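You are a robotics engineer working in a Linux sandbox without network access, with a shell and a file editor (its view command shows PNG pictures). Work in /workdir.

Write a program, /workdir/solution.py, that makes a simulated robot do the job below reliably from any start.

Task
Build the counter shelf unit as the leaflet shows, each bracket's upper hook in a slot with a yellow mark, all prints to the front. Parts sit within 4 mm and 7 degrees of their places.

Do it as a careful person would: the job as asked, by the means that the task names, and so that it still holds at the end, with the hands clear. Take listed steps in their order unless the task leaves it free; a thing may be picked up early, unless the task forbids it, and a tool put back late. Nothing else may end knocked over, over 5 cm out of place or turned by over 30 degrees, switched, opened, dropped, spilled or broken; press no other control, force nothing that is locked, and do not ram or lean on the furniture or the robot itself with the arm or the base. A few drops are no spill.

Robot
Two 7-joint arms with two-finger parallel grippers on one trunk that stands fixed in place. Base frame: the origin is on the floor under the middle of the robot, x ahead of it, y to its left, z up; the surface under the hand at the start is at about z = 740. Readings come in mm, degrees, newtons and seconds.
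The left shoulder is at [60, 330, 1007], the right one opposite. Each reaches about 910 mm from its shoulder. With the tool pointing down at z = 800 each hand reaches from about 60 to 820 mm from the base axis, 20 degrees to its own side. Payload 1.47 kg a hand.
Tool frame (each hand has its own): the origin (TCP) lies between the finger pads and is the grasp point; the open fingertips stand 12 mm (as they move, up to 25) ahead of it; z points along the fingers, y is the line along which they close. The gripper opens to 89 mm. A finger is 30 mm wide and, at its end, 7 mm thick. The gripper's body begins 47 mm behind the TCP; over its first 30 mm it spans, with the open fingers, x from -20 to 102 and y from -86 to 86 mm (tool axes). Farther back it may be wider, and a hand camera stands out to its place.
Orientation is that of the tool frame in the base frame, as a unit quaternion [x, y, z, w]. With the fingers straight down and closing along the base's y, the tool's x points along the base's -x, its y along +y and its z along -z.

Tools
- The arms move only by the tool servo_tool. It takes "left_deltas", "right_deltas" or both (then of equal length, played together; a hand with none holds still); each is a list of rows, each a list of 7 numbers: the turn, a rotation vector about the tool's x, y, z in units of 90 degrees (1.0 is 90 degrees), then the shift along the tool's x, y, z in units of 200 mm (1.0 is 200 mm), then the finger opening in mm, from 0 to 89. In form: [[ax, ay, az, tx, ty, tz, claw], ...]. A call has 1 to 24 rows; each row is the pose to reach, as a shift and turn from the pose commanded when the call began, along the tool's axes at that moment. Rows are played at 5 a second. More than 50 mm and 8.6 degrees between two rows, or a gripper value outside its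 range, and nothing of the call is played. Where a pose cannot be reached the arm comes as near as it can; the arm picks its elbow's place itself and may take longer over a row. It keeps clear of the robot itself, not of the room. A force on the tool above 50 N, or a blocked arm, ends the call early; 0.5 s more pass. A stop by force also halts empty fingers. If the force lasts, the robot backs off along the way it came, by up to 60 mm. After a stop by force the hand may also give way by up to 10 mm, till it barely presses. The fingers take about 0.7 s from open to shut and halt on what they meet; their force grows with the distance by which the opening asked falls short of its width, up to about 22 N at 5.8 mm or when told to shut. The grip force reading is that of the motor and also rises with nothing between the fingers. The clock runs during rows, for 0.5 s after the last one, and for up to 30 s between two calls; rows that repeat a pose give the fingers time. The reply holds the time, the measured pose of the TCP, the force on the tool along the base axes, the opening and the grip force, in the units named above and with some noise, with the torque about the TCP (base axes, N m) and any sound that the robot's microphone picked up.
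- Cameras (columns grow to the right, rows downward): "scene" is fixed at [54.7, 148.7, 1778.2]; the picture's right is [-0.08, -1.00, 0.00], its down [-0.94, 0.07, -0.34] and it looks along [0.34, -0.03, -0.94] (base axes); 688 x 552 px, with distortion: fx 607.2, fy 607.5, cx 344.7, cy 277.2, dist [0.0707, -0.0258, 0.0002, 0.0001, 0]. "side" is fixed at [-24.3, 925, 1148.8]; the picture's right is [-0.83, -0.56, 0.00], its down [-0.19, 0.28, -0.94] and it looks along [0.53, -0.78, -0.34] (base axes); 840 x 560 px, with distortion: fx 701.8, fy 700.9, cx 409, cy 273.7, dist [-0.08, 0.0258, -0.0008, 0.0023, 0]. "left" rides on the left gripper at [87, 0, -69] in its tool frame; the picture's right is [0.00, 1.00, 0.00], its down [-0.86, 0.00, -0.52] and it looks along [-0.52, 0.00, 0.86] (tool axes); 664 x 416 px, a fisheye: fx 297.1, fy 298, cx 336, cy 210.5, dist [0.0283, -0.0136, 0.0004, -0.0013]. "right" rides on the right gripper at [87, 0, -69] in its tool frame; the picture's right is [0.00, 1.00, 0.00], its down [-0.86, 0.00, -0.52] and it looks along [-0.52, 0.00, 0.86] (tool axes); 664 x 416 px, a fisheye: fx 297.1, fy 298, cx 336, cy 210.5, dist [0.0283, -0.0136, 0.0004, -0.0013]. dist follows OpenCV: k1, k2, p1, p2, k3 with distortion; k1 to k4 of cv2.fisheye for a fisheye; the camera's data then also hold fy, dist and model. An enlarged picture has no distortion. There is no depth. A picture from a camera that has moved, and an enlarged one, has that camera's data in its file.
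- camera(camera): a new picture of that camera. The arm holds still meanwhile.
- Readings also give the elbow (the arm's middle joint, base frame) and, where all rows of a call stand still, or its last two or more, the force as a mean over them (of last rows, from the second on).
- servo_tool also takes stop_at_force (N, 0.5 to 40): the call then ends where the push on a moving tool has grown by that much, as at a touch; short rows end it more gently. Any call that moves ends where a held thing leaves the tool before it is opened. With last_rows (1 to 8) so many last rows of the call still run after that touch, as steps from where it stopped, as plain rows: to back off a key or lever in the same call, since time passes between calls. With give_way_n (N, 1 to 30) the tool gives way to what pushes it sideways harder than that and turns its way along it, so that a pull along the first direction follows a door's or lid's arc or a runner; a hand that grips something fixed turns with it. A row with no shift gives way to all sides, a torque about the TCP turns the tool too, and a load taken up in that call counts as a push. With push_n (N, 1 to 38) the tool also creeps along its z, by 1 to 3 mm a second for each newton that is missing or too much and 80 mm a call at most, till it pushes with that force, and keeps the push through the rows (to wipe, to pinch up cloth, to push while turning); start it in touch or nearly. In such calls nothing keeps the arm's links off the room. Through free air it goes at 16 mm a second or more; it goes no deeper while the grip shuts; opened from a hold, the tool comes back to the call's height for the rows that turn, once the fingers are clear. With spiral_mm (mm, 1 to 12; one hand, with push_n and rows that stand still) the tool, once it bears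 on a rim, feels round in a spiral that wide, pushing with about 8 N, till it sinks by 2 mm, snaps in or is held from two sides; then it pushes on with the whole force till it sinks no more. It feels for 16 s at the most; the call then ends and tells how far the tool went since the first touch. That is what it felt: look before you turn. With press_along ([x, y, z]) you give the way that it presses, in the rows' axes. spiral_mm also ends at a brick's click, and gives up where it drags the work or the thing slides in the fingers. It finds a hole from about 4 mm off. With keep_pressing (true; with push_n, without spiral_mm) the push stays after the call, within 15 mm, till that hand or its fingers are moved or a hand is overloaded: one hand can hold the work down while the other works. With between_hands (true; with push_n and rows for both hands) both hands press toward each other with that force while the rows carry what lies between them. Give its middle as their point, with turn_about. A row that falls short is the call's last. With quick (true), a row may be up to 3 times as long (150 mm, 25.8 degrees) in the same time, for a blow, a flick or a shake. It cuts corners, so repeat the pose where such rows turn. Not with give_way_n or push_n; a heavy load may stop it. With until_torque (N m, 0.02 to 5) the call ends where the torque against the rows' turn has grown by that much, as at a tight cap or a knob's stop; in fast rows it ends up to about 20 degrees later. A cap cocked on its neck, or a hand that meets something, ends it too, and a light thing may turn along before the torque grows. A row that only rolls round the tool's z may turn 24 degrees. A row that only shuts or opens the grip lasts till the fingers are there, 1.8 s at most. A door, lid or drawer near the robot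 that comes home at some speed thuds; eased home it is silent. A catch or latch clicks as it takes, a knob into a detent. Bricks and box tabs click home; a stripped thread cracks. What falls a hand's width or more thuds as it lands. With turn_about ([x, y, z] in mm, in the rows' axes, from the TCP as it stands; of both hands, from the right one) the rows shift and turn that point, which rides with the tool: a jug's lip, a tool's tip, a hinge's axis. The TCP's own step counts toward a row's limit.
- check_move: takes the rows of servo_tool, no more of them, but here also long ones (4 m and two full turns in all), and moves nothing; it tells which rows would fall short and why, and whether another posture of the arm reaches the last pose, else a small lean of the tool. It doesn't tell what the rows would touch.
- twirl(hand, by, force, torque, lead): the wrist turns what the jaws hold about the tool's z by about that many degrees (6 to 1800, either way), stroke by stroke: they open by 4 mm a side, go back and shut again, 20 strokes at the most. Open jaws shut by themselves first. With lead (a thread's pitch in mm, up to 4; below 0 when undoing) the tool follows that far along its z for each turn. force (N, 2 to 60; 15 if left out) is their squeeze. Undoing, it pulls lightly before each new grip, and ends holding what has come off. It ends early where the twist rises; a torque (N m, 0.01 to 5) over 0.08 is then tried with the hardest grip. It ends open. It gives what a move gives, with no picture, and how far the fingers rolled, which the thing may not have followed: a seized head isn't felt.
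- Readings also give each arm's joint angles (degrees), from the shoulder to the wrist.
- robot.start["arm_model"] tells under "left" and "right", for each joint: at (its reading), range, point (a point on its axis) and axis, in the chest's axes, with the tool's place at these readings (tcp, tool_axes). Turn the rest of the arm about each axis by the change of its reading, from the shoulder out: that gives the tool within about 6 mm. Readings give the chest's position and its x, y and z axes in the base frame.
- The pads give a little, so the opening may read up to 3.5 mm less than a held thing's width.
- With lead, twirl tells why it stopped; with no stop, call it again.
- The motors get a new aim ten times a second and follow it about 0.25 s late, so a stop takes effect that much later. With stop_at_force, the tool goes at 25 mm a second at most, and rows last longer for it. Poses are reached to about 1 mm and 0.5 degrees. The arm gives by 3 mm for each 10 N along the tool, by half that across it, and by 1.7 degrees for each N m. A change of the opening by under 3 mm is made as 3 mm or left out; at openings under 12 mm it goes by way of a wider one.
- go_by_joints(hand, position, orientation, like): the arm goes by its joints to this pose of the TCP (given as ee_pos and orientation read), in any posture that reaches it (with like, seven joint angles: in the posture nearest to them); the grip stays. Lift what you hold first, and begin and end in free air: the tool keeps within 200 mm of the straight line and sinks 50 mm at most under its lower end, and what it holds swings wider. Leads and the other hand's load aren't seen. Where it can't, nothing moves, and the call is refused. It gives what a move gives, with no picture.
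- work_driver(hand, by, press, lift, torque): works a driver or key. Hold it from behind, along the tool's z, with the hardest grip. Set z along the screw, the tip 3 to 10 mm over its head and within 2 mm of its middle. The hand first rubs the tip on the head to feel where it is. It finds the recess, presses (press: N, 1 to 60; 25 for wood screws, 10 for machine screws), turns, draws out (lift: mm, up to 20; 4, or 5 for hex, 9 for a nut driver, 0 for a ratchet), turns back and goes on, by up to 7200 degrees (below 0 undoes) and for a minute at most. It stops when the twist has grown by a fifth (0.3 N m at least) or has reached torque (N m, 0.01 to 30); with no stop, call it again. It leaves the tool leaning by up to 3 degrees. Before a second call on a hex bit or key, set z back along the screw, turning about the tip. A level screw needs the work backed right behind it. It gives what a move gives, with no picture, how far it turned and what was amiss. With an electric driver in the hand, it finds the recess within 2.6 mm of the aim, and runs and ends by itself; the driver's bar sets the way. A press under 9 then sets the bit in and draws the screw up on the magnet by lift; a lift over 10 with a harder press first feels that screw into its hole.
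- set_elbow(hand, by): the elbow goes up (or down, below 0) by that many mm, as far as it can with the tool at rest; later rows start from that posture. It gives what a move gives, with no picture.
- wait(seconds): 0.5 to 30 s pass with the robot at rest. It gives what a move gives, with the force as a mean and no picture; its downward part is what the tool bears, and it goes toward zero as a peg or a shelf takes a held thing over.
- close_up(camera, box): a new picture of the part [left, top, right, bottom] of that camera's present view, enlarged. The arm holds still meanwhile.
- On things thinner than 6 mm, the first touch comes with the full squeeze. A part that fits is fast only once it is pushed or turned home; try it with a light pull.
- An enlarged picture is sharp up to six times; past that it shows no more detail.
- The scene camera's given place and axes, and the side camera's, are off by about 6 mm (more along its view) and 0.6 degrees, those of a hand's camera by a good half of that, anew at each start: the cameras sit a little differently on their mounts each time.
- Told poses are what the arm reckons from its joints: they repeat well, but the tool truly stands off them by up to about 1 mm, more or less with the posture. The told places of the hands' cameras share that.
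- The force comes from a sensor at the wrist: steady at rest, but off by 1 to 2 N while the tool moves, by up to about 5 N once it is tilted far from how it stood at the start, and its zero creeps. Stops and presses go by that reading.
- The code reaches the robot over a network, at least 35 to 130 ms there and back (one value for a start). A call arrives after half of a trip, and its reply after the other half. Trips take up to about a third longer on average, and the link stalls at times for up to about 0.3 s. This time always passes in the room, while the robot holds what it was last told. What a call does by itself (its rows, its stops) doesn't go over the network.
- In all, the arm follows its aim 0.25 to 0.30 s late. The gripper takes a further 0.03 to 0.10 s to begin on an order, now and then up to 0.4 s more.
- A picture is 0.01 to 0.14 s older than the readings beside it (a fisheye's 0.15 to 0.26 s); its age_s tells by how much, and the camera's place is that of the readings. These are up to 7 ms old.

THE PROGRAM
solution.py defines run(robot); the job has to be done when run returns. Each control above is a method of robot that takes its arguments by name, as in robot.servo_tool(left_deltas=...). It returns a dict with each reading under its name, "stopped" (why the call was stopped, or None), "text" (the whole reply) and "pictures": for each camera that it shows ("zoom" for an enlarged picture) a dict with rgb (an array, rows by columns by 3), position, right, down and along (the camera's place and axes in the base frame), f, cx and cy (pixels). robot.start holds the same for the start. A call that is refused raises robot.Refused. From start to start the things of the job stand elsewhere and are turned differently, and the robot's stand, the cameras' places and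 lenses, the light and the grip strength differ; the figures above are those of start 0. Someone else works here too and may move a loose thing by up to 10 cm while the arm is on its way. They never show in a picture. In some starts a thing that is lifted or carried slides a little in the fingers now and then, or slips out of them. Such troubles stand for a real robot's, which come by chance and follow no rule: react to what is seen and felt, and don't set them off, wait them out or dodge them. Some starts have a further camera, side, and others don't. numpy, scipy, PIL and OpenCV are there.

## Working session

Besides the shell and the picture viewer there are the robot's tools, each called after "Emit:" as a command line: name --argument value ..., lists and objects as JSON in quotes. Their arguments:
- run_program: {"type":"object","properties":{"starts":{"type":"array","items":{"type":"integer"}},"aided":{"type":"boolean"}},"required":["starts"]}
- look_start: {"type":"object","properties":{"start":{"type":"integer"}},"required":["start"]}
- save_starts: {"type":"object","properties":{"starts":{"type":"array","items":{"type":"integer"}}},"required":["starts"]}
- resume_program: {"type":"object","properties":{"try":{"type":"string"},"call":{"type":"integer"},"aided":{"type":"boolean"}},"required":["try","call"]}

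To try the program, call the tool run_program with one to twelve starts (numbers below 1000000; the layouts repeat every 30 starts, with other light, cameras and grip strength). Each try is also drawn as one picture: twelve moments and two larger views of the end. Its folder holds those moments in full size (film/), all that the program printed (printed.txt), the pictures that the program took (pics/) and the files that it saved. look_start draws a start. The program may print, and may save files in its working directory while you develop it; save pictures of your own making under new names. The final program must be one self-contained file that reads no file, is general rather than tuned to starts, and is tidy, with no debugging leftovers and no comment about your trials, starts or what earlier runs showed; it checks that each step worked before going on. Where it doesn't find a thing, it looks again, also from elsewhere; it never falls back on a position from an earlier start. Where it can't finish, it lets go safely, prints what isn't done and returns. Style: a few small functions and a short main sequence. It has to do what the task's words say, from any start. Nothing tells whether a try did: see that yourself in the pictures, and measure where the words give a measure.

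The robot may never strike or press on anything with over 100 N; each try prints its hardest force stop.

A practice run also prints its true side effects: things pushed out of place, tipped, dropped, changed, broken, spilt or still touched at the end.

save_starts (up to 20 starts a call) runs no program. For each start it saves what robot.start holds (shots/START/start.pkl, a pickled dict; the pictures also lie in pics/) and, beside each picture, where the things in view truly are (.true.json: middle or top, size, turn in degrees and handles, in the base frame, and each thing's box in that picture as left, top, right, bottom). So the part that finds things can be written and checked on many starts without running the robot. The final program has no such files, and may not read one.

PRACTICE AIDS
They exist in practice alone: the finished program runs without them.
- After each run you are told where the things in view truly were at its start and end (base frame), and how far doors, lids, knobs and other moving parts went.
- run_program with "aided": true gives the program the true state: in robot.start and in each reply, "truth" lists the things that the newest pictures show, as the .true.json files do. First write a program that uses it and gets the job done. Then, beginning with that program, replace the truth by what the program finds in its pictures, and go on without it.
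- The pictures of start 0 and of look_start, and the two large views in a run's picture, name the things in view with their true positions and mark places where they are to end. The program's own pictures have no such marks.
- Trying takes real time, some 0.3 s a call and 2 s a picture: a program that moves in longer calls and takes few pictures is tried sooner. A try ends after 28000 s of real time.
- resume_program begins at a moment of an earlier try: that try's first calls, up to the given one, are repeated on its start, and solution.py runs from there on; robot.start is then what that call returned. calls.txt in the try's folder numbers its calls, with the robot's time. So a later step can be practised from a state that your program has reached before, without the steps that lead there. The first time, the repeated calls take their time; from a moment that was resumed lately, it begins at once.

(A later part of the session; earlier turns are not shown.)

```bash
cd /workdir && cat src/c_fit.py src/d_hand.py
```

```text
# ---------------------------------------------------------------- pictures and edge fitting

class View:
    """A picture of a hand camera, with the hand as it stood."""

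    def __init__(self, picture, hand, tool, opening, load=None):
        self.picture, self.hand, self.tool = picture, hand, tool
        self.blocks = [(tool, finger_boxes(opening))] + ([(tool @ load.pose, load.shape.boxes)] if load else [])
        self.rgb = cv2.GaussianBlur(picture["rgb"].astype(np.float32), (0, 0), 0.7)

    def camera(self, mount=None):
        """The camera's pose, corrected for how it really sits on the hand."""
        return self.tool @ CAMERA @ pose(*(self.hand.mount if mount is None else mount))

    def project(self, points, mount=None):
        return pixels(self.picture, apply(inv(self.camera(mount)), points))

    def sees(self, points, things):
        """Which points lie in the picture, hidden neither by the things nor by the hand."""
        camera = self.camera()
        local = apply(inv(camera), points)
        size = np.array(self.rgb.shape[1::-1])
        spots = pixels(self.picture, local)
        seen = (unit(local)[:, 2] > 0.48) & ((spots > 4) & (spots < size - 5)).all(1)
        for place, boxes in [(t.pose, t.shape.boxes) for t in things] + self.blocks:
            back = inv(place)
            seen[seen] = ~crosses(apply(back, camera[:3, 3]), apply(back, points[seen]), boxes)
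        return seen

    def sample(self, image, spots):
        spots = spots.astype(np.float32)
        return cv2.remap(image, spots[..., 0], spots[..., 1], cv2.INTER_LINEAR, None, cv2.BORDER_REPLICATE)


def pixels(lens, local):
    """Where points in the camera's own axes lie in its picture."""
    flat = local[..., :2] / np.maximum(local[..., 2:], 1e-3)
    if lens.get("model") == "fisheye":
        radius = norm(flat, axis=-1, keepdims=True) + 1e-9
        angle = np.arctan(radius)
        flat = flat / radius * angle * np.polyval([*lens["dist"][::-1], 1], angle ** 2)
    return flat * [lens["f"], lens.get("fy", lens["f"])] + [lens["cx"], lens["cy"]]


def crosses(eye, points, boxes):
    """Whether the line from the eye to each point passes through one of the boxes."""
    rays = (points - eye + 1e-9)[:, None]
    low, high = (boxes[:, 0] + 0.15 - eye) / rays, (boxes[:, 1] - 0.15 - eye) / rays
    enter, leave = np.minimum(low, high).max(2), np.maximum(low, high).min(2)
    return ((enter < leave) & (enter < 1) & (leave > 0)).any(1)


class Probe:
    """The edges that a picture shows across the visible edges of a thing's model."""

    def __init__(self, view, thing, others, spread):
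        ends = apply(thing.pose, thing.shape.edges)
        seen = view.sees(ends.mean(1), [thing, *others])
        span = np.diff(view.project(ends), axis=1)[:, 0]
        keep = np.flatnonzero(seen & (norm(span, axis=1) > 0.8))
        keep = keep[np.linspace(0, len(keep) - 1, min(len(keep), 500)).astype(int)]
        self.view, self.count, self.points = view, len(keep), thing.shape.edges[keep].mean(1)
        self.normals = unit(span[keep]) @ [[0, 1], [-1, 0]]
        self.spots = view.project(apply(thing.pose, self.points))
        self.slopes = np.stack([self.moved(thing.pose @ pose(*step)) for step in np.eye(6) * 0.1], 1) * 10
        if self.count:
            self.scale = np.median(norm(self.slopes[:, :3], axis=1))
            self.reach = int(np.clip(2.8 * norm(self.slopes * spread, axis=1).max(), 8, 150))
            self.find_edges(span[keep])

    def moved(self, place):
        """How far each model point moves across its edge, in pixels."""
        return ((self.view.project(apply(place, self.points)) - self.spots) * self.normals).sum(1)

    def find_edges(self, span):
        steps = np.arange(-self.reach - 2, self.reach + 3)[:, None]
        lines = self.spots[:, None] + steps * self.normals[:, None]
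        along = unit(span) * np.clip(norm(span, axis=1), 6, 16)[:, None]
        rgb = np.stack([self.view.sample(self.view.rgb, lines + k * along[:, None]) for k in np.linspace(-0.5, 0.5, 5)])
        change = rgb[:, :, 2:] - rgb[:, :, :-2]
        change = (norm(change.mean(0), axis=-1) - 0.5 * norm(change.std(0), axis=-1)).clip(0)
        before, here, after = change[:, :-2], change[:, 1:-1], change[:, 2:]
        contrast = here / (rgb.mean((0, 3))[:, 2:-2] + 30)
        peak = (here > before) & (here >= after) & (contrast > 0.012)
        self.strength = np.where(peak, contrast / (contrast + 0.08), 0).astype(np.float32)
        self.offset = steps[2:-2, 0] + np.where(peak, (after - before) / (2 * (2 * here - before - after) + 1e-9), 0)

    def score(self, steps, slack):
        """For each of many small steps of the thing, how well its edges then lie on the picture's."""
        width = max(0.8, slack * self.scale)
        near = self.strength.copy()
        for k in range(1, min(int(2.5 * width) + 1, self.reach)):
            faded = self.strength * np.exp(-0.5 * (k / width) ** 2)
            near[:, k:] = np.maximum(near[:, k:], faded[:, :-k])
            near[:, :-k] = np.maximum(near[:, :-k], faded[:, k:])
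        near -= 0.7 * cv2.blur(near, (int(10 * width) | 1, 1))
        column = np.clip(np.rint(steps @ self.slopes.T).astype(int) + self.reach, 0, 2 * self.reach)
        return near[np.arange(self.count), column] @ self.share

    def nearest(self, expected, slack):
        """The offset of the edge that best answers each model point, and its weight."""
        width = max(0.9, slack * self.scale)
        merit = self.strength * np.exp(-0.5 * ((self.offset - expected[:, None]) / width) ** 2)
        best = np.arange(self.count), merit.argmax(1)
        return self.offset[best], merit[best]


def weigh(probes, spread):
    """Share out the say among the model points: more to those that few others can stand in for."""
    slopes = np.vstack([p.slopes / p.scale for p in probes]) * spread
    leverage = (slopes @ inv(slopes.T @ slopes + 2 * np.eye(6)) * slopes).sum(1)
    shares = np.minimum(leverage, 0.2) + 2 / len(leverage)
    for p, share in zip(probes, np.split(shares / shares.sum(), np.cumsum([p.count for p in probes]))):
        p.share = share


def search(probes, prior, spread):
    """The step of the thing, within about the spread of the prior step, that suits the pictures best."""
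    slopes = np.vstack([p.slopes * spread / p.scale * np.sqrt(p.share)[:, None] for p in probes])
    _, sway, axes = np.linalg.svd(slopes, full_matrices=False)
    expected = axes @ (prior / spread)
    steps, slack = RANDOM.normal(size=(2000, 6)) + expected, max(0.25 * sway[0], 0.8)
    steps[:100] = 0
    while True:
        merit = sum(p.score(steps @ axes * spread, slack) for p in probes) - 0.004 * ((steps - expected) ** 2).sum(1)
        best = steps[np.argsort(-merit)[:50]]
        if slack < 0.2:
            return best[0] @ axes * spread
        dice = RANDOM.random((1000, 6))
        noise = np.where(dice < 0.08, 1.3, (dice < 0.4) * np.minimum(slack / (sway + 1e-6), 0.5))
        steps = np.vstack([best, np.repeat(best, 20, 0) + RANDOM.normal(size=(1000, 6)) * noise])
        slack *= 0.75


def settle(probes, prior, spread):
    """Least squares on the nearest edges; prior is the step that leads back to the expected state."""
    step = np.zeros(len(spread))
    for slack in (0.6, 0.5, 0.4, 0.3, 0.3, 0.3):
        matrix, right = np.diag(spread ** -2.0), prior / spread ** 2
        for p in probes:
            offset, weight = p.nearest(p.slopes @ step, slack)
            weight = 0.15 * weight / (0.5 + 0.4 * p.scale) ** 2
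            matrix, right = matrix + (p.slopes.T * weight) @ p.slopes, right + p.slopes.T @ (weight * offset)
        step = np.linalg.solve(matrix, right)
    return step


def fit(thing, views, others, spread):
    """A copy of the thing, moved onto its edges in the views, with the share of them that were found."""
    spread = np.maximum(np.array(spread, float), 1e-3)
    found = Thing(thing.kind, thing.pose)
    for method, reach in ((search, spread), (search, spread), (settle, spread.clip(0, 0.5)), (settle, spread.clip(0, 0.5))):
        probes = [p for p in (Probe(view, found, others, reach) for view in views) if p.count >= 6]
        if not probes:
            return found
        weigh(probes, spread)
        step = method(probes, vector(inv(found.pose) @ thing.pose), spread)
        found.pose = found.pose @ pose(*step)
    found.match = float(sum(p.nearest(p.slopes @ step, 0.4)[1] @ p.share for p in probes))
    return found


def calibrate(hand, base, views, others):
    """Fit the seat of a hand's camera together with the pose of the base, which lies level on the table."""
    level = pose(*base.pose[:2, 3], TABLE, rz=heading(base.pose[:2, 0]))
    points, state = apply(inv(base.pose), base.corners()), np.zeros(12)
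    spread = np.array([10, 10, 1, 0.1, 0.1, 3, 3.5, 3.5, 4, 0.35, 0.35, 0.35])

    def misfit(state):
        corners = apply(level @ pose(*state[:6]), points)
        errors = [(view.project(corners, state[6:]) - spot) / view.picture["f"] / 0.004 for view, spot in zip(views, spots)]
        return np.r_[np.ravel([e / np.sqrt(1 + norm(e) / 2) for e in errors]), state / spread]

    base.pose = level
    for shift, turn, tries in ((12, 1.0, 3), (5, 0.7, 2), (2, 0.4, 1)):
        fits = [[fit(base, [view], others, (shift, shift, 0.4 * shift, 0.4, 0.4, turn)) for _ in range(tries)] for view in views]
        spots = [view.project(max(found, key=lambda t: t.match).corners()) for view, found in zip(views, fits)]
        state = least_squares(misfit, state).x
        base.pose, hand.mount = level @ pose(*state[:6]), state[6:]

# ---------------------------------------------------------------- the hands

def tool_pose(position, camera_side, lean=0.0):
    """Fingers down, the camera toward a compass angle; lean swings the fingers toward the camera's side."""
    return pose(*position, rz=camera_side) @ pose(ry=-lean) @ pose(rx=180)


class Turn:
    """The way from one orientation to another: about the vertical, the short way plus whole turns."""

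    def __init__(self, start, goal, turns=0):
        *_, z, w = Rotation.from_matrix(goal[:3, :3] @ start[:3, :3].T).as_quat()
        self.start, self.twist = start, wrapped(2 * np.degrees(np.arctan2(z, w))) + 360 * turns
        self.swing = vector(pose(rz=-self.twist) @ goal @ inv(start))[3:]
        self.angle = abs(self.twist) + norm(self.swing)

    def path(self, stops, step):
        """Poses along straight lines between stops, each a position and a share of the turn."""
        rows = []
        for a, b in zip(stops, stops[1:]):
            count = int(max(norm(b[:3] - a[:3]) / step, abs(b[3] - a[3]) * self.angle / 7.5)) + 1
            rows += list(np.linspace(a, b, count + 1)[1:])
        rows = np.array(rows)
        turned = (Rotation.from_rotvec(rows[:, 3:] * [0, 0, self.twist], degrees=True)
                  * Rotation.from_rotvec(rows[:, 3:] * self.swing, degrees=True))
        path = np.tile(np.eye(4), (len(rows), 1, 1))
        path[:, :3, :3], path[:, :3, 3] = turned.as_matrix() @ self.start[:3, :3], rows[:, :3]
        return path


def glide(start, goal, step=45.0, turns=0):
    return Turn(start, goal, turns).path([np.r_[start[:3, 3], 0], np.r_[goal[:3, 3], 1]], step)


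class Hand:
    """One arm with its gripper and camera."""

    def __init__(self, robot, name):
        self.robot, self.name = robot, name
        self.side = 1 if name == "left" else -1
        self.shoulder = np.add(robot.start["chest position"], robot.start["arm_model"][name]["point"][0])
        self.lens = robot.start["pictures"][name]
        self.mount, self.claw, self.load = np.zeros(6), 89.0, None
        self.home = tool_pose((400, self.side * 640, 1180), self.side * 40, 5)
        self.shunned = []
        self.read(robot.start)

    def read(self, reply):
        reading = {key[len(self.name) + 1:]: value for key, value in reply.items() if key.startswith(self.name)}
        self.pose = frame(reading["ee_pos"], Rotation.from_quat(reading["orientation"]).as_matrix().T)
        self.force, self.opening = np.array(reading["force"]), reading["opening"]
        self.joints, self.elbow, self.stopped = reading["joint angles"], reading["elbow"], reply["stopped"]

    def posture(self, path):
        """For each pose, with the elbow up: wrist, elbow, stretch of the arm, bend and spin of the wrist."""
        path = np.reshape(path, (-1, 4, 4))
        along, up = path[:, :3, 2], np.array([0, 0, 1.0])
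        heel = path[:, :3, 3] - 247 * along - self.shoulder
        forearm = unit(heel)
        for _ in range(3):
            out = unit(forearm - (forearm * along).sum(1, keepdims=True) * along)
            wrist = heel - 76 * out
            stretch, ahead = norm(wrist, axis=1, keepdims=True), unit(wrist)
            above = unit(up - ahead[:, 2:] * ahead)
            slope = np.arccos(np.clip((stretch ** 2 + 351 ** 2 - 298 ** 2) / (2 * 351 * stretch), -1, 1))
            forearm = np.cos(slope + 0.22) * ahead - np.sin(slope + 0.22) * above
        elbow = wrist - 351 * (np.cos(slope) * ahead - np.sin(slope) * above)
        bend = np.degrees(np.arccos((forearm * along).sum(1).clip(-1, 1)))
        spin = np.degrees(np.arctan2((out * path[:, :3, 1]).sum(1), (out * path[:, :3, 0]).sum(1)))
        return wrist + self.shoulder, elbow + self.shoulder, stretch[:, 0], bend, spin

    def play(self, path, claw=None, **options):
        """Go through the poses; False if the robot stopped or fell short."""
        self.claw = self.claw if claw is None else claw
        for first in range(0, len(path), 24):
            steps = [vector(inv(self.pose) @ p) for p in path[first:first + 24]]
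            rows = [[*(s[3:] / 90), *(s[:3] / 200), self.claw] for s in steps]
            self.read(self.robot.servo_tool(**{self.name + "_deltas": rows}, **options))
            short = vector(inv(self.pose) @ path[first:first + 24][-1])
            if self.stopped or norm(short[:3]) > 4 or norm(short[3:]) > 1:
                return False
        return True

    def move(self, goal, step=45.0, **options):
        return self.play(glide(self.pose, goal, step), **options)

    def shift(self, by, step=45.0, **options):
        return self.move(pose(*by) @ self.pose, step, **options)

    def close_in(self, goal, point=(0, 0, 0), tolerance=0.3):
        """Correct the pose until a point in the tool's frame is where the goal puts it."""
        for attempt in range(7):
            off = apply(goal, point) - apply(self.pose, point)
            if attempt < 2 and norm(vector(inv(goal) @ self.pose)[3:]) > 0.4:
                self.move(goal)
            elif norm(off) > tolerance:
                self.shift(off)
            else:
                break
        if norm(apply(goal, point) - apply(self.pose, point)) > 3:
            raise Trouble("the arm cannot get there")

    def held(self):
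        """What the hand holds, in the base frame."""
        return [Thing(self.load.kind, self.pose @ self.load.pose)] if self.load else []

    def grip(self, claw):
        self.play([self.pose] * 2, claw)

    def raise_elbow(self):
        _, elbow, _, _, spin = self.posture(self.pose)
        if elbow[0, 2] - self.elbow[2] > 35 and abs(spin[0]) < 155:
            self.read(self.robot.set_elbow(hand=self.name, by=float(elbow[0, 2] - self.elbow[2])))

    def rest(self):
        self.read(self.robot.wait(seconds=0.5))

    def look(self, at=None):
        """A picture at rest: the whole view, or a close-up that takes in the given points."""
        self.rest()
        if at is None:
            picture = self.robot.camera(camera=self.name)["pictures"][self.name]
        else:
            size = np.array(self.lens["rgb"].shape[1::-1])
            spots = pixels(self.lens, apply(inv(self.pose @ CAMERA @ pose(*self.mount)), at))
            low, high = np.clip(spots.min(0) - 6, 0, size), np.clip(spots.max(0) + 6, 0, size)
            half = np.minimum(max(50, (high - low).max() / 2), size / 2)
            middle = np.clip((low + high) / 2, half, size - half)
            frame_box = [int(v) for v in (*(middle - half), *(middle + half))]
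            picture = self.robot.close_up(camera=self.name, box=frame_box)["pictures"]["zoom"]
        return View(picture, self, self.pose, self.opening, self.load)
```

```bash
cd /workdir && cat src/e_plan.py src/f_find.py
```

```text
# ---------------------------------------------------------------- keeping clear

def skin(boxes, spacing=9.0):
    """Points all over the faces of the boxes."""
    points = []
    for low, high in boxes:
        axes = [np.linspace(a, b, int((b - a) / spacing) + 2) for a, b in zip(low, high)]
        grid = np.stack(np.meshgrid(*axes), -1).reshape(-1, 3)
        points.append(grid[((grid == low) | (grid == high)).any(1)])
    return np.vstack(points)


BODY = skin([box(34, 51, (-150, -77)), box((-59, -34), 18, (-119, -79)), box(42, 42, (-290, -150)),
             box((73, 103), 22, (-80, -65)), box((73, 110), 22, (-99, -77)), box((34, 85), 12, (-125, -90))])
LIMB = skin([box(42, 42, 42)], 14)


class Relief:
    """How high the things stand over each spot of the table, widened by a few margins."""

    MARGINS, CELL, CORNER = (3, 10, 24), 2.0, np.array([-100.0, -900.0])

    def __init__(self, things, area):
        """Outside the area, where nothing is known, things are taken to stand tall."""
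        blocks = [apply(t.pose, list(itertools.product(*block.T))) for t in things for block in t.shape.boxes]
        heights, known = np.full((900, 650), TABLE, np.float32), np.zeros((900, 650), np.uint8)
        for corners in sorted(blocks, key=lambda c: c[:, 2].max()):
            cv2.fillConvexPoly(heights, self.outline(corners), float(corners[:, 2].max()))
        cv2.fillConvexPoly(known, self.outline(area), 1)
        heights = np.maximum(heights, np.where(cv2.dilate(known, np.ones((61, 61))), TABLE, TABLE + 170).astype(np.float32))
        discs = [cv2.getStructuringElement(cv2.MORPH_ELLIPSE, (m | 1, m | 1)) for m in self.MARGINS]
        self.layers = np.stack([cv2.dilate(heights, disc) + m for disc, m in zip(discs, self.MARGINS)])

    def outline(self, points):
        return cv2.convexHull(np.rint((points[:, :2] - self.CORNER) / self.CELL).astype(np.int32))

    def crowding(self, points):
        """For each row of points, how many of the margins it breaks."""
        x, y = np.moveaxis(np.rint((points[..., :2] - self.CORNER) / self.CELL).astype(int), -1, 0)
        return (self.layers[:, y.clip(0, 899), x.clip(0, 649)] > points[..., 2]).any(-1).sum(0)


@functools.cache
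def bare_hand(claw, spared):
    fingers = skin(finger_boxes(claw), 7)
    return np.vstack([BODY, fingers[fingers[:, 2] < fingertip(claw) - spared]])


def hand_points(claw, load=None, tips=True):
    """The skin of a hand, with what it holds (a thing in the tool's frame)."""
    points = bare_hand(claw, 4 if tips else 45)
    return points if load is None else np.vstack([points, apply(load.pose, skin(load.shape.boxes))])


def strain(hand, path):
    """How awkward the poses are for the arm: 0 easy, 1 just possible."""
    wrist, _, stretch, bend, _ = hand.posture(path)
    path = np.reshape(path, (-1, 4, 4))
    links = np.stack([wrist, *(path[:, :3, 3] - back * path[:, :3, 2] for back in (80, 247))])
    gap = norm(links[..., :2] - hand.shoulder[:2] * [1, -1], axis=-1).min(0)
    return np.max([(stretch - 560) / 78, (215 - stretch) / 50, (45 - bend) / 25, (bend - 130) / 25, (260 - gap) / 60, 0 * gap], 0)


def crowding(hand, path, points, relief):
    """How many margins the hand and the forearm break at each pose."""
    path = np.reshape(path, (-1, 4, 4))
    wrist, elbow = hand.posture(path)[:2]
    limb = np.concatenate([(wrist + k * (elbow - wrist))[:, None] + LIMB for k in (0, 0.2, 0.4)], 1)
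    body = points @ path[:, :3, :3].transpose(0, 2, 1) + path[:, None, :3, 3]
    return relief.crowding(np.concatenate([body, limb], 1))


def winding(hand, path):
    """The wrist's spin along a path that starts where the hand is."""
    spin = np.unwrap(hand.posture([hand.pose, *path])[4], period=360)
    return spin + 360 * np.round((hand.side * hand.joints[6] - spin[0]) / 360)


def route(hand, goal, points, relief):
    """A short path to the goal that the arm can follow and that keeps clear of all things."""
    ends = np.r_[hand.pose[:3, 3], 0], np.r_[goal[:3, 3], 1]
    turn = min((Turn(hand.pose, goal, k) for k in (0, -1, 1)),
               key=lambda t: max(abs(winding(hand, t.path(ends, 45))[-1]), 185))
    limit = max(1.0, *strain(hand, [hand.pose, goal])) + 0.03

    def cost(stops):
        path = turn.path([ends[0], *stops, ends[1]], 22)
        spin = np.abs(winding(hand, path))
        awkward = (strain(hand, path) - limit).clip(0).sum() + (spin - max(185, spin[0], spin[-1])).clip(0).sum() / 20
        broken = crowding(hand, path, points, relief)
        broken[0] = min(broken[0], 2)
        return 22 * len(path) + np.array([0, 40, 400, 1e4])[broken].sum() + (1e4 + 1e3 * awkward) * (awkward > 0)

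    top = max(ends[0][2], ends[1][2])
    tries = [np.array([[*ends[0][:2], top + up, 0], [*ends[1][:2], top + up, 1]]) for up in (0, 40, 90, 160, 240)]
    tries = [np.linspace(*ends, 4)[1:3]] + tries
    ranked = sorted(((cost(stops), k) for k, stops in enumerate(tries)))
    for attempt in range(400):
        best = tries[ranked[0][1]]
        if ranked[0][0] < 22 * len(turn.path([ends[0], *best, ends[1]], 22)) + 100 + 5 * attempt:
            break
        stops = tries[ranked[RANDOM.integers(min(4, len(ranked)))][1]]
        stops = stops + RANDOM.normal(size=(2, 4)) * [1, 1, 0.6, 0.004] * RANDOM.choice([15, 50, 120])
        tries.append(stops.clip([180, -620, TABLE, 0], [900, 640, 1300, 1]))
        ranked = sorted(ranked + [(cost(tries[-1]), len(tries) - 1)])
    if ranked[0][0] >= 1e4:
        raise Trouble("no free path")
    return turn.path([ends[0], *tries[ranked[0][1]], ends[1]], 45)

# ---------------------------------------------------------------- finding parts on the table

COUNTS = {"base": 1, "shelf": 2, "panel": 2, "fence": 3, "divider": 4, "bracket": 4, "header": 1, "upright": 2}
TINTS = {"base": (-1.5, 0, 1), "upright": (-1.5, 0, 0.7), "shelf": (-6, 0, 6.3), "header": (-2, 3, -1),
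         "fence": (-1, 3, -2), "panel": (-1, 0, 2), "divider": (-2, 0, 2), "bracket": (1.5, -2.5, 1)}

# How parts rest: length and width of a level section, its heights over the table, the part's pose under its middle
STANCES = {
    "base": [(240, 18, [41], pose())],
    "upright": [(21, 21, [15, 44, 70, 100, 150, 200], pose())],
    "shelf": [(223, 92, [15], pose())],
    "fence": [(190, 3, [33], pose(z=6))],
    "panel": [(187, 3, [100], pose(z=6))],
    "divider": [(66, 3, [41], pose(z=4))],
    "bracket": [(82, 3, [44], pose(46.4, 0, 46))],
    "header": [(240, 4, [70], pose(z=4)), (240, 55, [15], pose(0, 44, 12, rx=90)), (240, 55, [15], pose(0, -44, 12, rx=-90))],
}


class Atlas:
    """Survey pictures thrown onto level planes, where whatever has that height coincides in all of them."""

    CELL, HALF, MIDDLE = 3.0, 210, (530, 90)

    def __init__(self, views):
        self.views, self.planes = views, {}

    def plane(self, height):
        """For each view, the plane's log colours less the table's, and their weight: near and light counts most."""
        if height not in self.planes:
            steps = np.arange(-self.HALF, self.HALF) * self.CELL
            x, y = np.meshgrid(steps + self.MIDDLE[0], steps + self.MIDDLE[1])
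            points = np.dstack([x, y, np.full_like(x, TABLE + height)])
            self.planes[height] = []
            for view in self.views:
                seen = view.sees(points[::4, ::4].reshape(-1, 3), []).reshape(self.HALF // 2, -1)
                seen = cv2.resize(cv2.erode(seen.astype(np.float32), None), x.shape)
                far = np.float32(norm(points - view.camera()[:3, 3], axis=-1))
                colours = np.float32(np.log(view.sample(view.rgb, view.project(points)) + 0.1 * np.median(view.rgb) + 2))
                colours -= np.median(colours[(seen > 0.9) & (x > 220) & (x < 850) & (y > -450) & (y < 520)], 0)
                light = cv2.blur(np.float32(colours[..., 0] > -0.5), (31, 31))
                self.planes[height].append((colours, seen * (0.1 + light) ** 3 * (500 / far) ** 4))
        return self.planes[height]

    def tint(self, kind, height):
        """How much more of a part's colour each spot has than the table, up to 1."""
        total, weights = 0, 0.2
        for colours, weight in self.plane(height):
            total, weights = total + weight * np.tanh(colours @ np.float32(TINTS[kind])).clip(-0.1), weights + weight
        return total / weights

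    def guesses(self, kind, length, width, heights, count):
        """The frames on the table in which a rectangle of a part's colour stands out most, with scores."""
        tint = np.mean([self.tint(kind, height) for height in heights], 0)
        found = []
        for yaw in np.arange(0, 180, max(2, 500 // length)):
            turn = cv2.getRotationMatrix2D((self.HALF, self.HALF), float(yaw), 1)
            score = standing_out(cv2.warpAffine(tint, turn, tint.shape), round(length / self.CELL), round(width / self.CELL))
            for row, column in np.argwhere((score == cv2.dilate(score, np.ones((7, 7)))) & (score > 0.06)):
                place = pose(*self.MIDDLE, TABLE, rz=yaw)
                place[:3, 3] = apply(place, [(column - self.HALF) * self.CELL, (row - self.HALF) * self.CELL, 0])
                if 205 < place[0, 3] < 900 and -420 < place[1, 3] < 620:
                    found.append((score[row, column], place))
        best = []
        for score, place in sorted(found, key=lambda f: -f[0]):
            if len(best) < count and all(np.any(np.abs(apply(inv(b), place[:3, 3])[:2]) > (length / 2 + 8, width / 2 + 12))
                                         for _, b in best):
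                best.append((score, place))
        return best


def standing_out(image, length, width):
    """By how much a rectangle about each pixel exceeds its four borders."""
    third = cv2.blur(image, (length // 3 | 1, width | 1))
    thirds = [np.roll(third, k * (length // 3), 1) for k in (-1, 0, 1)]
    side, end = cv2.blur(image, (length | 1, 3)), cv2.blur(image, (3, width | 1))
    borders = [np.roll(side, s * (width // 2 + 3), 0) for s in SIDES] + [np.roll(end, s * (length // 2 + 3), 1) for s in SIDES]
    worst = np.sort(borders, 0)[-2 if length == width else -1]
    return (np.mean(thirds, 0) + np.min(thirds, 0) - np.mean(borders, 0) - worst) / 2


RACK = Thing("rack", pose(z=TABLE))


def hiders(thing, things):
    """What may hide a thing that rests on the table: the others, and the rack of a standing plate."""
    racked = thing.kind in ("fence", "panel", "divider", "bracket") and thing.pose[2, 2] > 0.9
    return [t for t in things if t is not thing and norm(t.middle() - thing.middle()) > 12] + ([RACK] if racked else [])


def resting_spread(thing, shift, turn):
    """How far off a resting thing may be, in its own axes."""
    upward = np.abs(thing.pose[2, :3]) > 0.8
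    rise, lean = {"header": (5, 3), "panel": (0.7, (2.5, 0.3, 1)), "fence": (0.7, (1.5, 0.3, 1)),
                  "divider": (0.7, (1.5, 0.4, 1)), "bracket": (0.7, (1.5, 0.7, 1))}.get(thing.kind, (0.7, 0.3))
    return np.r_[np.where(upward, rise, shift), np.where(upward, turn, lean)]


def nearest_views(views, thing, count):
    points = apply(thing.pose, skin([thing.shape.bounds], 40))
    return sorted(views, key=lambda v: -v.sees(points, []).mean() ** 2 / norm(v.camera()[:3, 3] - thing.middle()))[:count]


def find_all(atlas, kind, count, known):
    """The best few things of a kind that lie clear of those already known."""
    found = []
    for length, width, heights, stance in STANCES[kind]:
        for score, place in atlas.guesses(kind, length, width, heights, count + 3):
            turns = {"upright": range(0, 360, 45), "base": (0, 180), "shelf": (0, 180), "bracket": (0, 180)}.get(kind, (0,))
            if kind == "header" and width > 50:
                turns = 0, 180
            for turn in turns:
                guess = Thing(kind, place @ pose(rz=turn) @ stance)
                spread = resting_spread(guess, 4, 12 if kind == "upright" else 2)
                thing = fit(guess, nearest_views(atlas.views, guess, 5), hiders(guess, known), spread)
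                found.append((thing.match + 0.5 * score, thing))
    chosen = []
    for merit, thing in sorted(found, key=lambda f: -f[0]):
        if merit > 0.48 and not any(overlap(thing, other) for other in known + chosen):
            chosen.append(thing)
    return chosen[:count]


def overlap(a, b):
    """Whether the middle of either thing lies within the other."""
    return any(np.all(np.abs(apply(inv(t.pose), u.middle()) - t.shape.bounds.mean(0)) < np.diff(t.shape.bounds, axis=0) / 2 + 8)
               for t, u in ((a, b), (b, a)))


def find_leaflet(views, base, known):
    seeds = [pose(base.middle()[0] + x, base.middle()[1] + y, TABLE, rz=-90) for x in (130, 180, 230) for y in (-70, 0, 70)]
    views = sorted(views, key=lambda v: norm(v.camera()[:3, 3] - seeds[4][:3, 3]))[:3]
    return max((fit(Thing("leaflet", seed), views, known, (25, 20, 1, 0.3, 0.3, 3)) for seed in seeds), key=lambda t: t.match)


# The face that carries a print or marks: its points along the part, across it, and half the part's thickness
FACES = {"fence": (np.arange(-92, 92, 0.7), np.arange(18, 28.5, 0.7), 1.5),
         "header": (np.arange(-110, 110, 0.7), np.arange(25, 65, 0.7), 2.0),
         "upright": (np.arange(50, 225, 0.7), np.arange(-8, 8.1, 0.7), 10.0)}


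def face_colours(thing, side, view, others):
    """The log colours of a thing's front (-1) or back (1) in a picture, and which of them show."""
    along, across, half = FACES[thing.kind]
    x, z = np.meshgrid(along, across)[::-1 if thing.kind == "upright" else 1]
    points = apply(thing.pose, np.dstack([x, np.full_like(x, side * half), z]))
    seen = view.sees(points.reshape(-1, 3), [thing, *others]).reshape(x.shape)
    facing = side * unit(view.camera()[:3, 3] - thing.middle()) @ thing.pose[:3, 1]
    colours = cv2.GaussianBlur(view.sample(view.rgb, view.project(points)), (0, 0), 1.3)
    return np.log(colours + 0.05 * np.median(view.rgb) + 2), seen & (facing > 0.2)


def pattern(thing, side, views, others):
    """How strongly a face is patterned; None if no picture shows it."""
    strengths = []
    for view in views:
        colours, seen = face_colours(thing, side, view, others)
        if seen.mean() > 0.4:
            strengths.append(np.percentile(norm(colours - cv2.blur(colours, (35, 1)), axis=-1)[seen], 90))
    return np.mean(strengths) if strengths else None


def facing_front(thing, views, others):
    """Above zero if the pictures show the print or the marks on the thing's front, below if on its back."""
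    if thing.kind not in FACES:
        return 0
    strengths = [(side, pattern(thing, side, views, others)) for side in SIDES]
    return sum(-side * np.clip(strength - 0.26, -0.15, 0.15) for side, strength in strengths if strength is not None)


def yellowness(post, view, others):
    """How yellow the front of an upright shows round each slot."""
    colours, seen = face_colours(post, -1, view, others)
    yellow = colours @ [0.5, 0.5, -1]
    yellow = (yellow - np.median(yellow)) * seen
    return np.array([np.percentile(yellow[:, np.abs(FACES["upright"][0] - z) < 9], 85) for z in SLOTS])
```

```bash
cd /workdir && cat src/g_bench.py src/h_grasp.py
```

```text
# ---------------------------------------------------------------- the bench

SURVEY = {"right": [(380, -300, 0), (610, -280, 0), (600, -30, 0), (380, -50, 0), (170, -170, 60)],
          "left": [(380, 460, 0), (610, 430, 0), (610, 170, 0), (380, 200, 0), (170, 130, -60)]}
GAZES = np.array([pose(rz=side) @ pose(rx=roll) @ tool_pose((0, 0, 0), 0, lean)
                  for side in range(0, 360, 20) for lean in range(-20, 61, 10) for roll in (-30, -15, 0, 15, 30)])


class Bench:
    """The hands, and what is known of the things before them."""

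    def __init__(self, robot):
        self.hands = [Hand(robot, "left"), Hand(robot, "right")]
        self.loose, self.built, self.fixed = [], [], []
        self.area = apply(pose(550, 100), [(x, y, 0) for x in (-400, 400) for y in (-700, 700)])

    def things(self):
        return self.loose + self.built + self.fixed

    def relief(self, *without):
        return Relief([t for t in self.things() if t not in without], self.area)

    def travel(self, hand, goal):
        """Bring a hand through free air to a pose, or as near as it gets."""
        for _ in range(2):
            arrived = hand.play(route(hand, goal, hand_points(hand.claw, hand.load), self.relief()))
            if hand.stopped:
                raise Trouble("the hand was stopped on its way")
            hand.raise_elbow()
            if arrived:
                break

    def park(self, hand):
        if norm(hand.pose[:3, 3] - hand.home[:3, 3]) > 10:
            self.travel(hand, hand.home)

    def go(self, hand, goal):
        """Travel, with the other hand out of the way unless it holds something."""
        for other in self.hands:
            if other is not hand and other.load is None:
                self.park(other)
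        self.travel(hand, goal)

    def overview(self, shift=0.0):
        """Pictures of the whole table from above."""
        views = []
        for hand in self.hands[::-1]:
            for x, y, side in SURVEY[hand.name]:
                self.go(hand, tool_pose((x - abs(shift), y + shift, 1160), side, 25))
                views.append(hand.look())
        return views

    def gaze(self, hand, target, azimuth, slope, side=None):
        """An easy pose whose camera sees a point from about the given direction, or None."""
        relief, points = self.relief(), hand_points(hand.claw, hand.load)
        for steeper, distance in sorted(itertools.product((0, 10, 20, 30), (280, 340, 410, 480)), key=lambda c: 8 * c[0] + c[1]):
            back = pose(rz=azimuth, ry=0) @ pose(ry=-min(slope + steeper, 88))
            poses = GAZES.copy()
            poses[:, :3, 3] = target + distance * back[:3, 0] - poses[:, :3, :3] @ CAMERA[:3, 3]
            sight = -back[:3, 0] @ poses[:, :3, :3] @ CAMERA[:3, :3]
            turn = poses[:, :3, 0] @ (hand.pose if side is None else pose(rz=side))[:3, 0]
            cost = 2 * strain(hand, poses) + (3 if side is not None else 0.5) * (1 - turn) + poses[:, 2, 2] - 6 * sight[:, 2]
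            good = (strain(hand, poses) < 0.8) & (np.abs(hand.posture(poses)[4]) < 160)
            good &= (np.abs(sight[:, 0]) < 0.45) & (sight[:, 1] > -0.4) & (sight[:, 1] < 0.03)
            best = poses[good][np.argsort(cost[good])[:25]]
            best = best[crowding(hand, best, points, relief) == 0] if len(best) else best
            if len(best):
                return best[0]
        return None

    def close_ups(self, hand, thing, azimuths, slope=50):
        views = []
        for azimuth in azimuths:
            goal = self.gaze(hand, thing.middle(), azimuth, slope)
            if goal is not None:
                self.go(hand, goal)
                views.append(hand.look(thing.corners()))
        return views

    def peer(self, hand, thing, focus):
        """Close-ups of a thing near some points, from either side of where the hand is, without turning it."""
        start, relief, points = hand.pose, self.relief(), hand_points(hand.claw, hand.load)
        axes = pose(rz=heading(start[:3, 1]) + 90)[:3, :3]
        edges = apply(thing.pose, thing.shape.edges.mean(1))
        edges = edges[np.all((edges > focus.min(0) - 1) & (edges < focus.max(0) + 1), 1)][::3]

        def merit(tool):
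            view = View(hand.lens, hand, tool, hand.opening, hand.load)
            seen = view.sees(edges, [thing, *hiders(thing, self.things())]).mean()
            return seen / norm(view.camera()[:3, 3] - focus.mean(0)) / (1 + norm(tool[:3, 3] - start[:3, 3]) / 300)

        views = []
        for side in SIDES:
            shifts = itertools.product((-130, -65, 0, 65), (45 * side, 80 * side), (0, 40, 90))
            poses = np.array([pose(*axes @ shift) @ start for shift in shifts])
            poses = poses[(strain(hand, poses) < 1) & (crowding(hand, poses, points, relief) <= 1)]
            if len(poses):
                self.travel(hand, max(poses, key=merit))
                views.append(hand.look(focus))
        self.travel(hand, start)
        return views

    def nearest_hand(self, thing):
        """The left hand, unless the thing is well over on the right."""
        return min(self.hands, key=lambda h: norm(thing.middle() - h.shoulder) - 60 * h.side)


def count_parts(bench, views):
    atlas, found = Atlas(views), []
    for kind, count in COUNTS.items():
        found += find_all(atlas, kind, count, found)
    if not found or found[0].kind != "base":
        raise Trouble("the base is not to be seen")
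    bench.built, bench.loose, bench.fixed = found[:1], found[1:], [find_leaflet(views, found[0], found)]
    bench.area = np.vstack([t.corners() for t in found] + [(0, -400, 0), (0, 400, 0)])


def seat_camera(bench, hand, views):
    """Learn how a camera sits on its hand by looking at the base from all round."""
    base = Thing("base", bench.built[0].pose)
    views = [view for view in views if view.hand is hand and view.sees(base.corners(), []).all()]
    away = heading(base.middle() - hand.shoulder)
    for spin, azimuth in ((-130, -150), (-45, -100), (45, 100), (130, 150)):
        goal = bench.gaze(hand, base.middle(), away + azimuth, 65, away + spin)
        if goal is not None:
            bench.go(hand, goal)
            views.append(hand.look(base.corners()))
    calibrate(hand, base, views, bench.loose)


def take_stock(bench):
    """Find the base, the leaflet and every part."""
    for hand in bench.hands:
        hand.shift((0, 0, 1130 - hand.pose[2, 3]))
    views = bench.overview()
    count_parts(bench, views)
    for hand in bench.hands:
        seat_camera(bench, hand, views)
    count_parts(bench, views)

# ---------------------------------------------------------------- grasps and seats

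class Grasp:
    """Fingers that straddle a part from a point on its border, their lowest corner that deep."""

    def __init__(self, border, depth, side, lean, width, play, cost=0.0):
        tip = border @ tool_pose((0, 0, 15 * abs(np.sin(np.radians(lean))) - depth), side, lean)
        self.pose, self.depth, self.width = tip @ pose(z=-fingertip(width)), depth, width
        self.claw, self.cost = min(width + play, 89.0), cost + abs(lean) / 25


def grasps_from_above(kind):
    """The grasps with which a part can be set into its place."""
    top = SHAPES[kind].bounds[1, 2]
    if kind == "upright":
        return [Grasp(pose(z=top), 38, side, lean, 34 if side % 180 else 20, 26, 0.5 * bool(side % 180))
                for side in (0, 90, 180, 270) for lean in range(-20, 31, 10)]
    if kind == "shelf":
        return [Grasp(pose(0, y, 30), 14, side, lean, 80, 9, -y / 20)
                for y in (0, -8, -15) for side in (90, 270) for lean in range(-20, 21, 5)]
    depths, middle, shifts, steepest = {
        "fence": ([13], 0, (0, 20), 20), "divider": ([17], 0, (0, 10), 40), "bracket": ([18], -48, (0, 12), 40),
        "panel": ([30, 20, 14], 0, (0, 20, 40, 55), 35), "header": ([32], 0, (0, 20, 40), 40)}[kind]
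    return [Grasp(pose(middle + x, 0, top), depth, side, lean, 4 if kind == "header" else 3, 13 if depths[0] < 20 else 20,
                  abs(x) / 25 + (depths[0] - depth) / 6)
            for depth in depths for x in {*shifts, *np.negative(shifts)} for side in (0, 180)
            for lean in range(-steepest, steepest + 1, 5)]


class Seat:
    """A part's place: a pose over one carrier or between two.

    The way in is a list of shifts from that pose: where the hand waits, the mouth, and any corners."""

    def __init__(self, name, carriers, offset, way, height=0.0):
        self.name, self.kind, self.carriers, self.offset, self.height = name, name.split()[-1], carriers, offset, height
        self.way = [np.array(shift, float) for shift in way]
        self.part = None

    def pose(self):
        points = [apply(t.pose, (0, 0, self.height)) for t in self.carriers]
        along = points[1] - points[0] if len(points) > 1 else self.carriers[0].pose[:3, 0]
        return pose(*np.mean(points, 0), rz=heading(along)) @ self.offset

    def turns(self):
        return (0, 180) if self.kind in ("panel", "divider") else (0,)

    def tool(self, load, shift=(0, 0, 0), turn=0):
        """The tool's pose that brings a load, given in the tool's frame, to the seat."""
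        return self.pose() @ pose(*shift, rz=turn) @ inv(load)

    def reached(self, hand):
        """The shift from the seat at which the hand holds its load."""
        return apply(inv(self.pose()), hand.held()[0].pose[:3, 3])

    def focus(self, carrier):
        """The corners of the space in which the part meets a carrier."""
        if carrier.kind == "upright":
            return apply(carrier.pose, list(itertools.product((-25, 25), (-25, 25), (self.height - 50, self.height + 15))))
        (x0, y0, _), (x1, y1, _) = SHAPES[self.kind].bounds
        return apply(self.pose(), list(itertools.product((x0 - 25, x1 + 25), (y0 - 25, y1 + 25), (-5, 45))))


def burden(hand, poses, claw, relief):
    """The cost of holding the hand at these poses; infinite if it cannot."""
    effort, spin = strain(hand, poses).max(), np.abs(hand.posture(poses)[4]).max()
    if effort > 1:
        return np.inf
    broken = crowding(hand, poses, hand_points(claw, tips=False), relief).max()
    tips = crowding(hand, poses, hand_points(claw), relief).max()
    shun = sum(5 * np.exp(-norm(vector(inv(bad) @ poses[0]) / [90, 90, 90, 20, 20, 20]) ** 2) for bad in hand.shunned)
    return np.inf if tips == 3 else 3 * effort ** 3 + (0, 0.2, 1.5, 9)[broken] + max(0, spin - 150) / 30 + shun


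def taking_cost(hand, part, grasp, relief):
    tool = part.pose @ grasp.pose
    return burden(hand, [pose(z=up) @ tool for up in (0, 30, 70)], grasp.claw, relief)


def setting_cost(hand, seat, grasp, relief):
    """The cost of the better way round for setting a part into its seat, and that turn."""
    def cost(turn):
        shifts = (0, 0, 0), *seat.way, (0, 0, 45)
        return burden(hand, [seat.tool(inv(grasp.pose), shift, turn) for shift in shifts], grasp.claw, relief)

    return min((cost(turn), turn) for turn in seat.turns())


def direct_plan(bench, parts, seat):
    """The cheapest part, hand, grasp and turn that serve both for taking and for setting."""
    relief, plans = bench.relief(), []
    settings = [(hand, grasp, *setting_cost(hand, seat, grasp, relief))
                for hand in bench.hands for grasp in grasps_from_above(seat.kind)]
    for part in parts:
        relief = bench.relief(part)
        for hand, grasp, cost, turn in settings:
            if cost < np.inf:
                plans.append((cost + grasp.cost + taking_cost(hand, part, grasp, relief), part, hand, grasp, turn))
    return min(plans, key=lambda plan: plan[0], default=(np.inf,))
```

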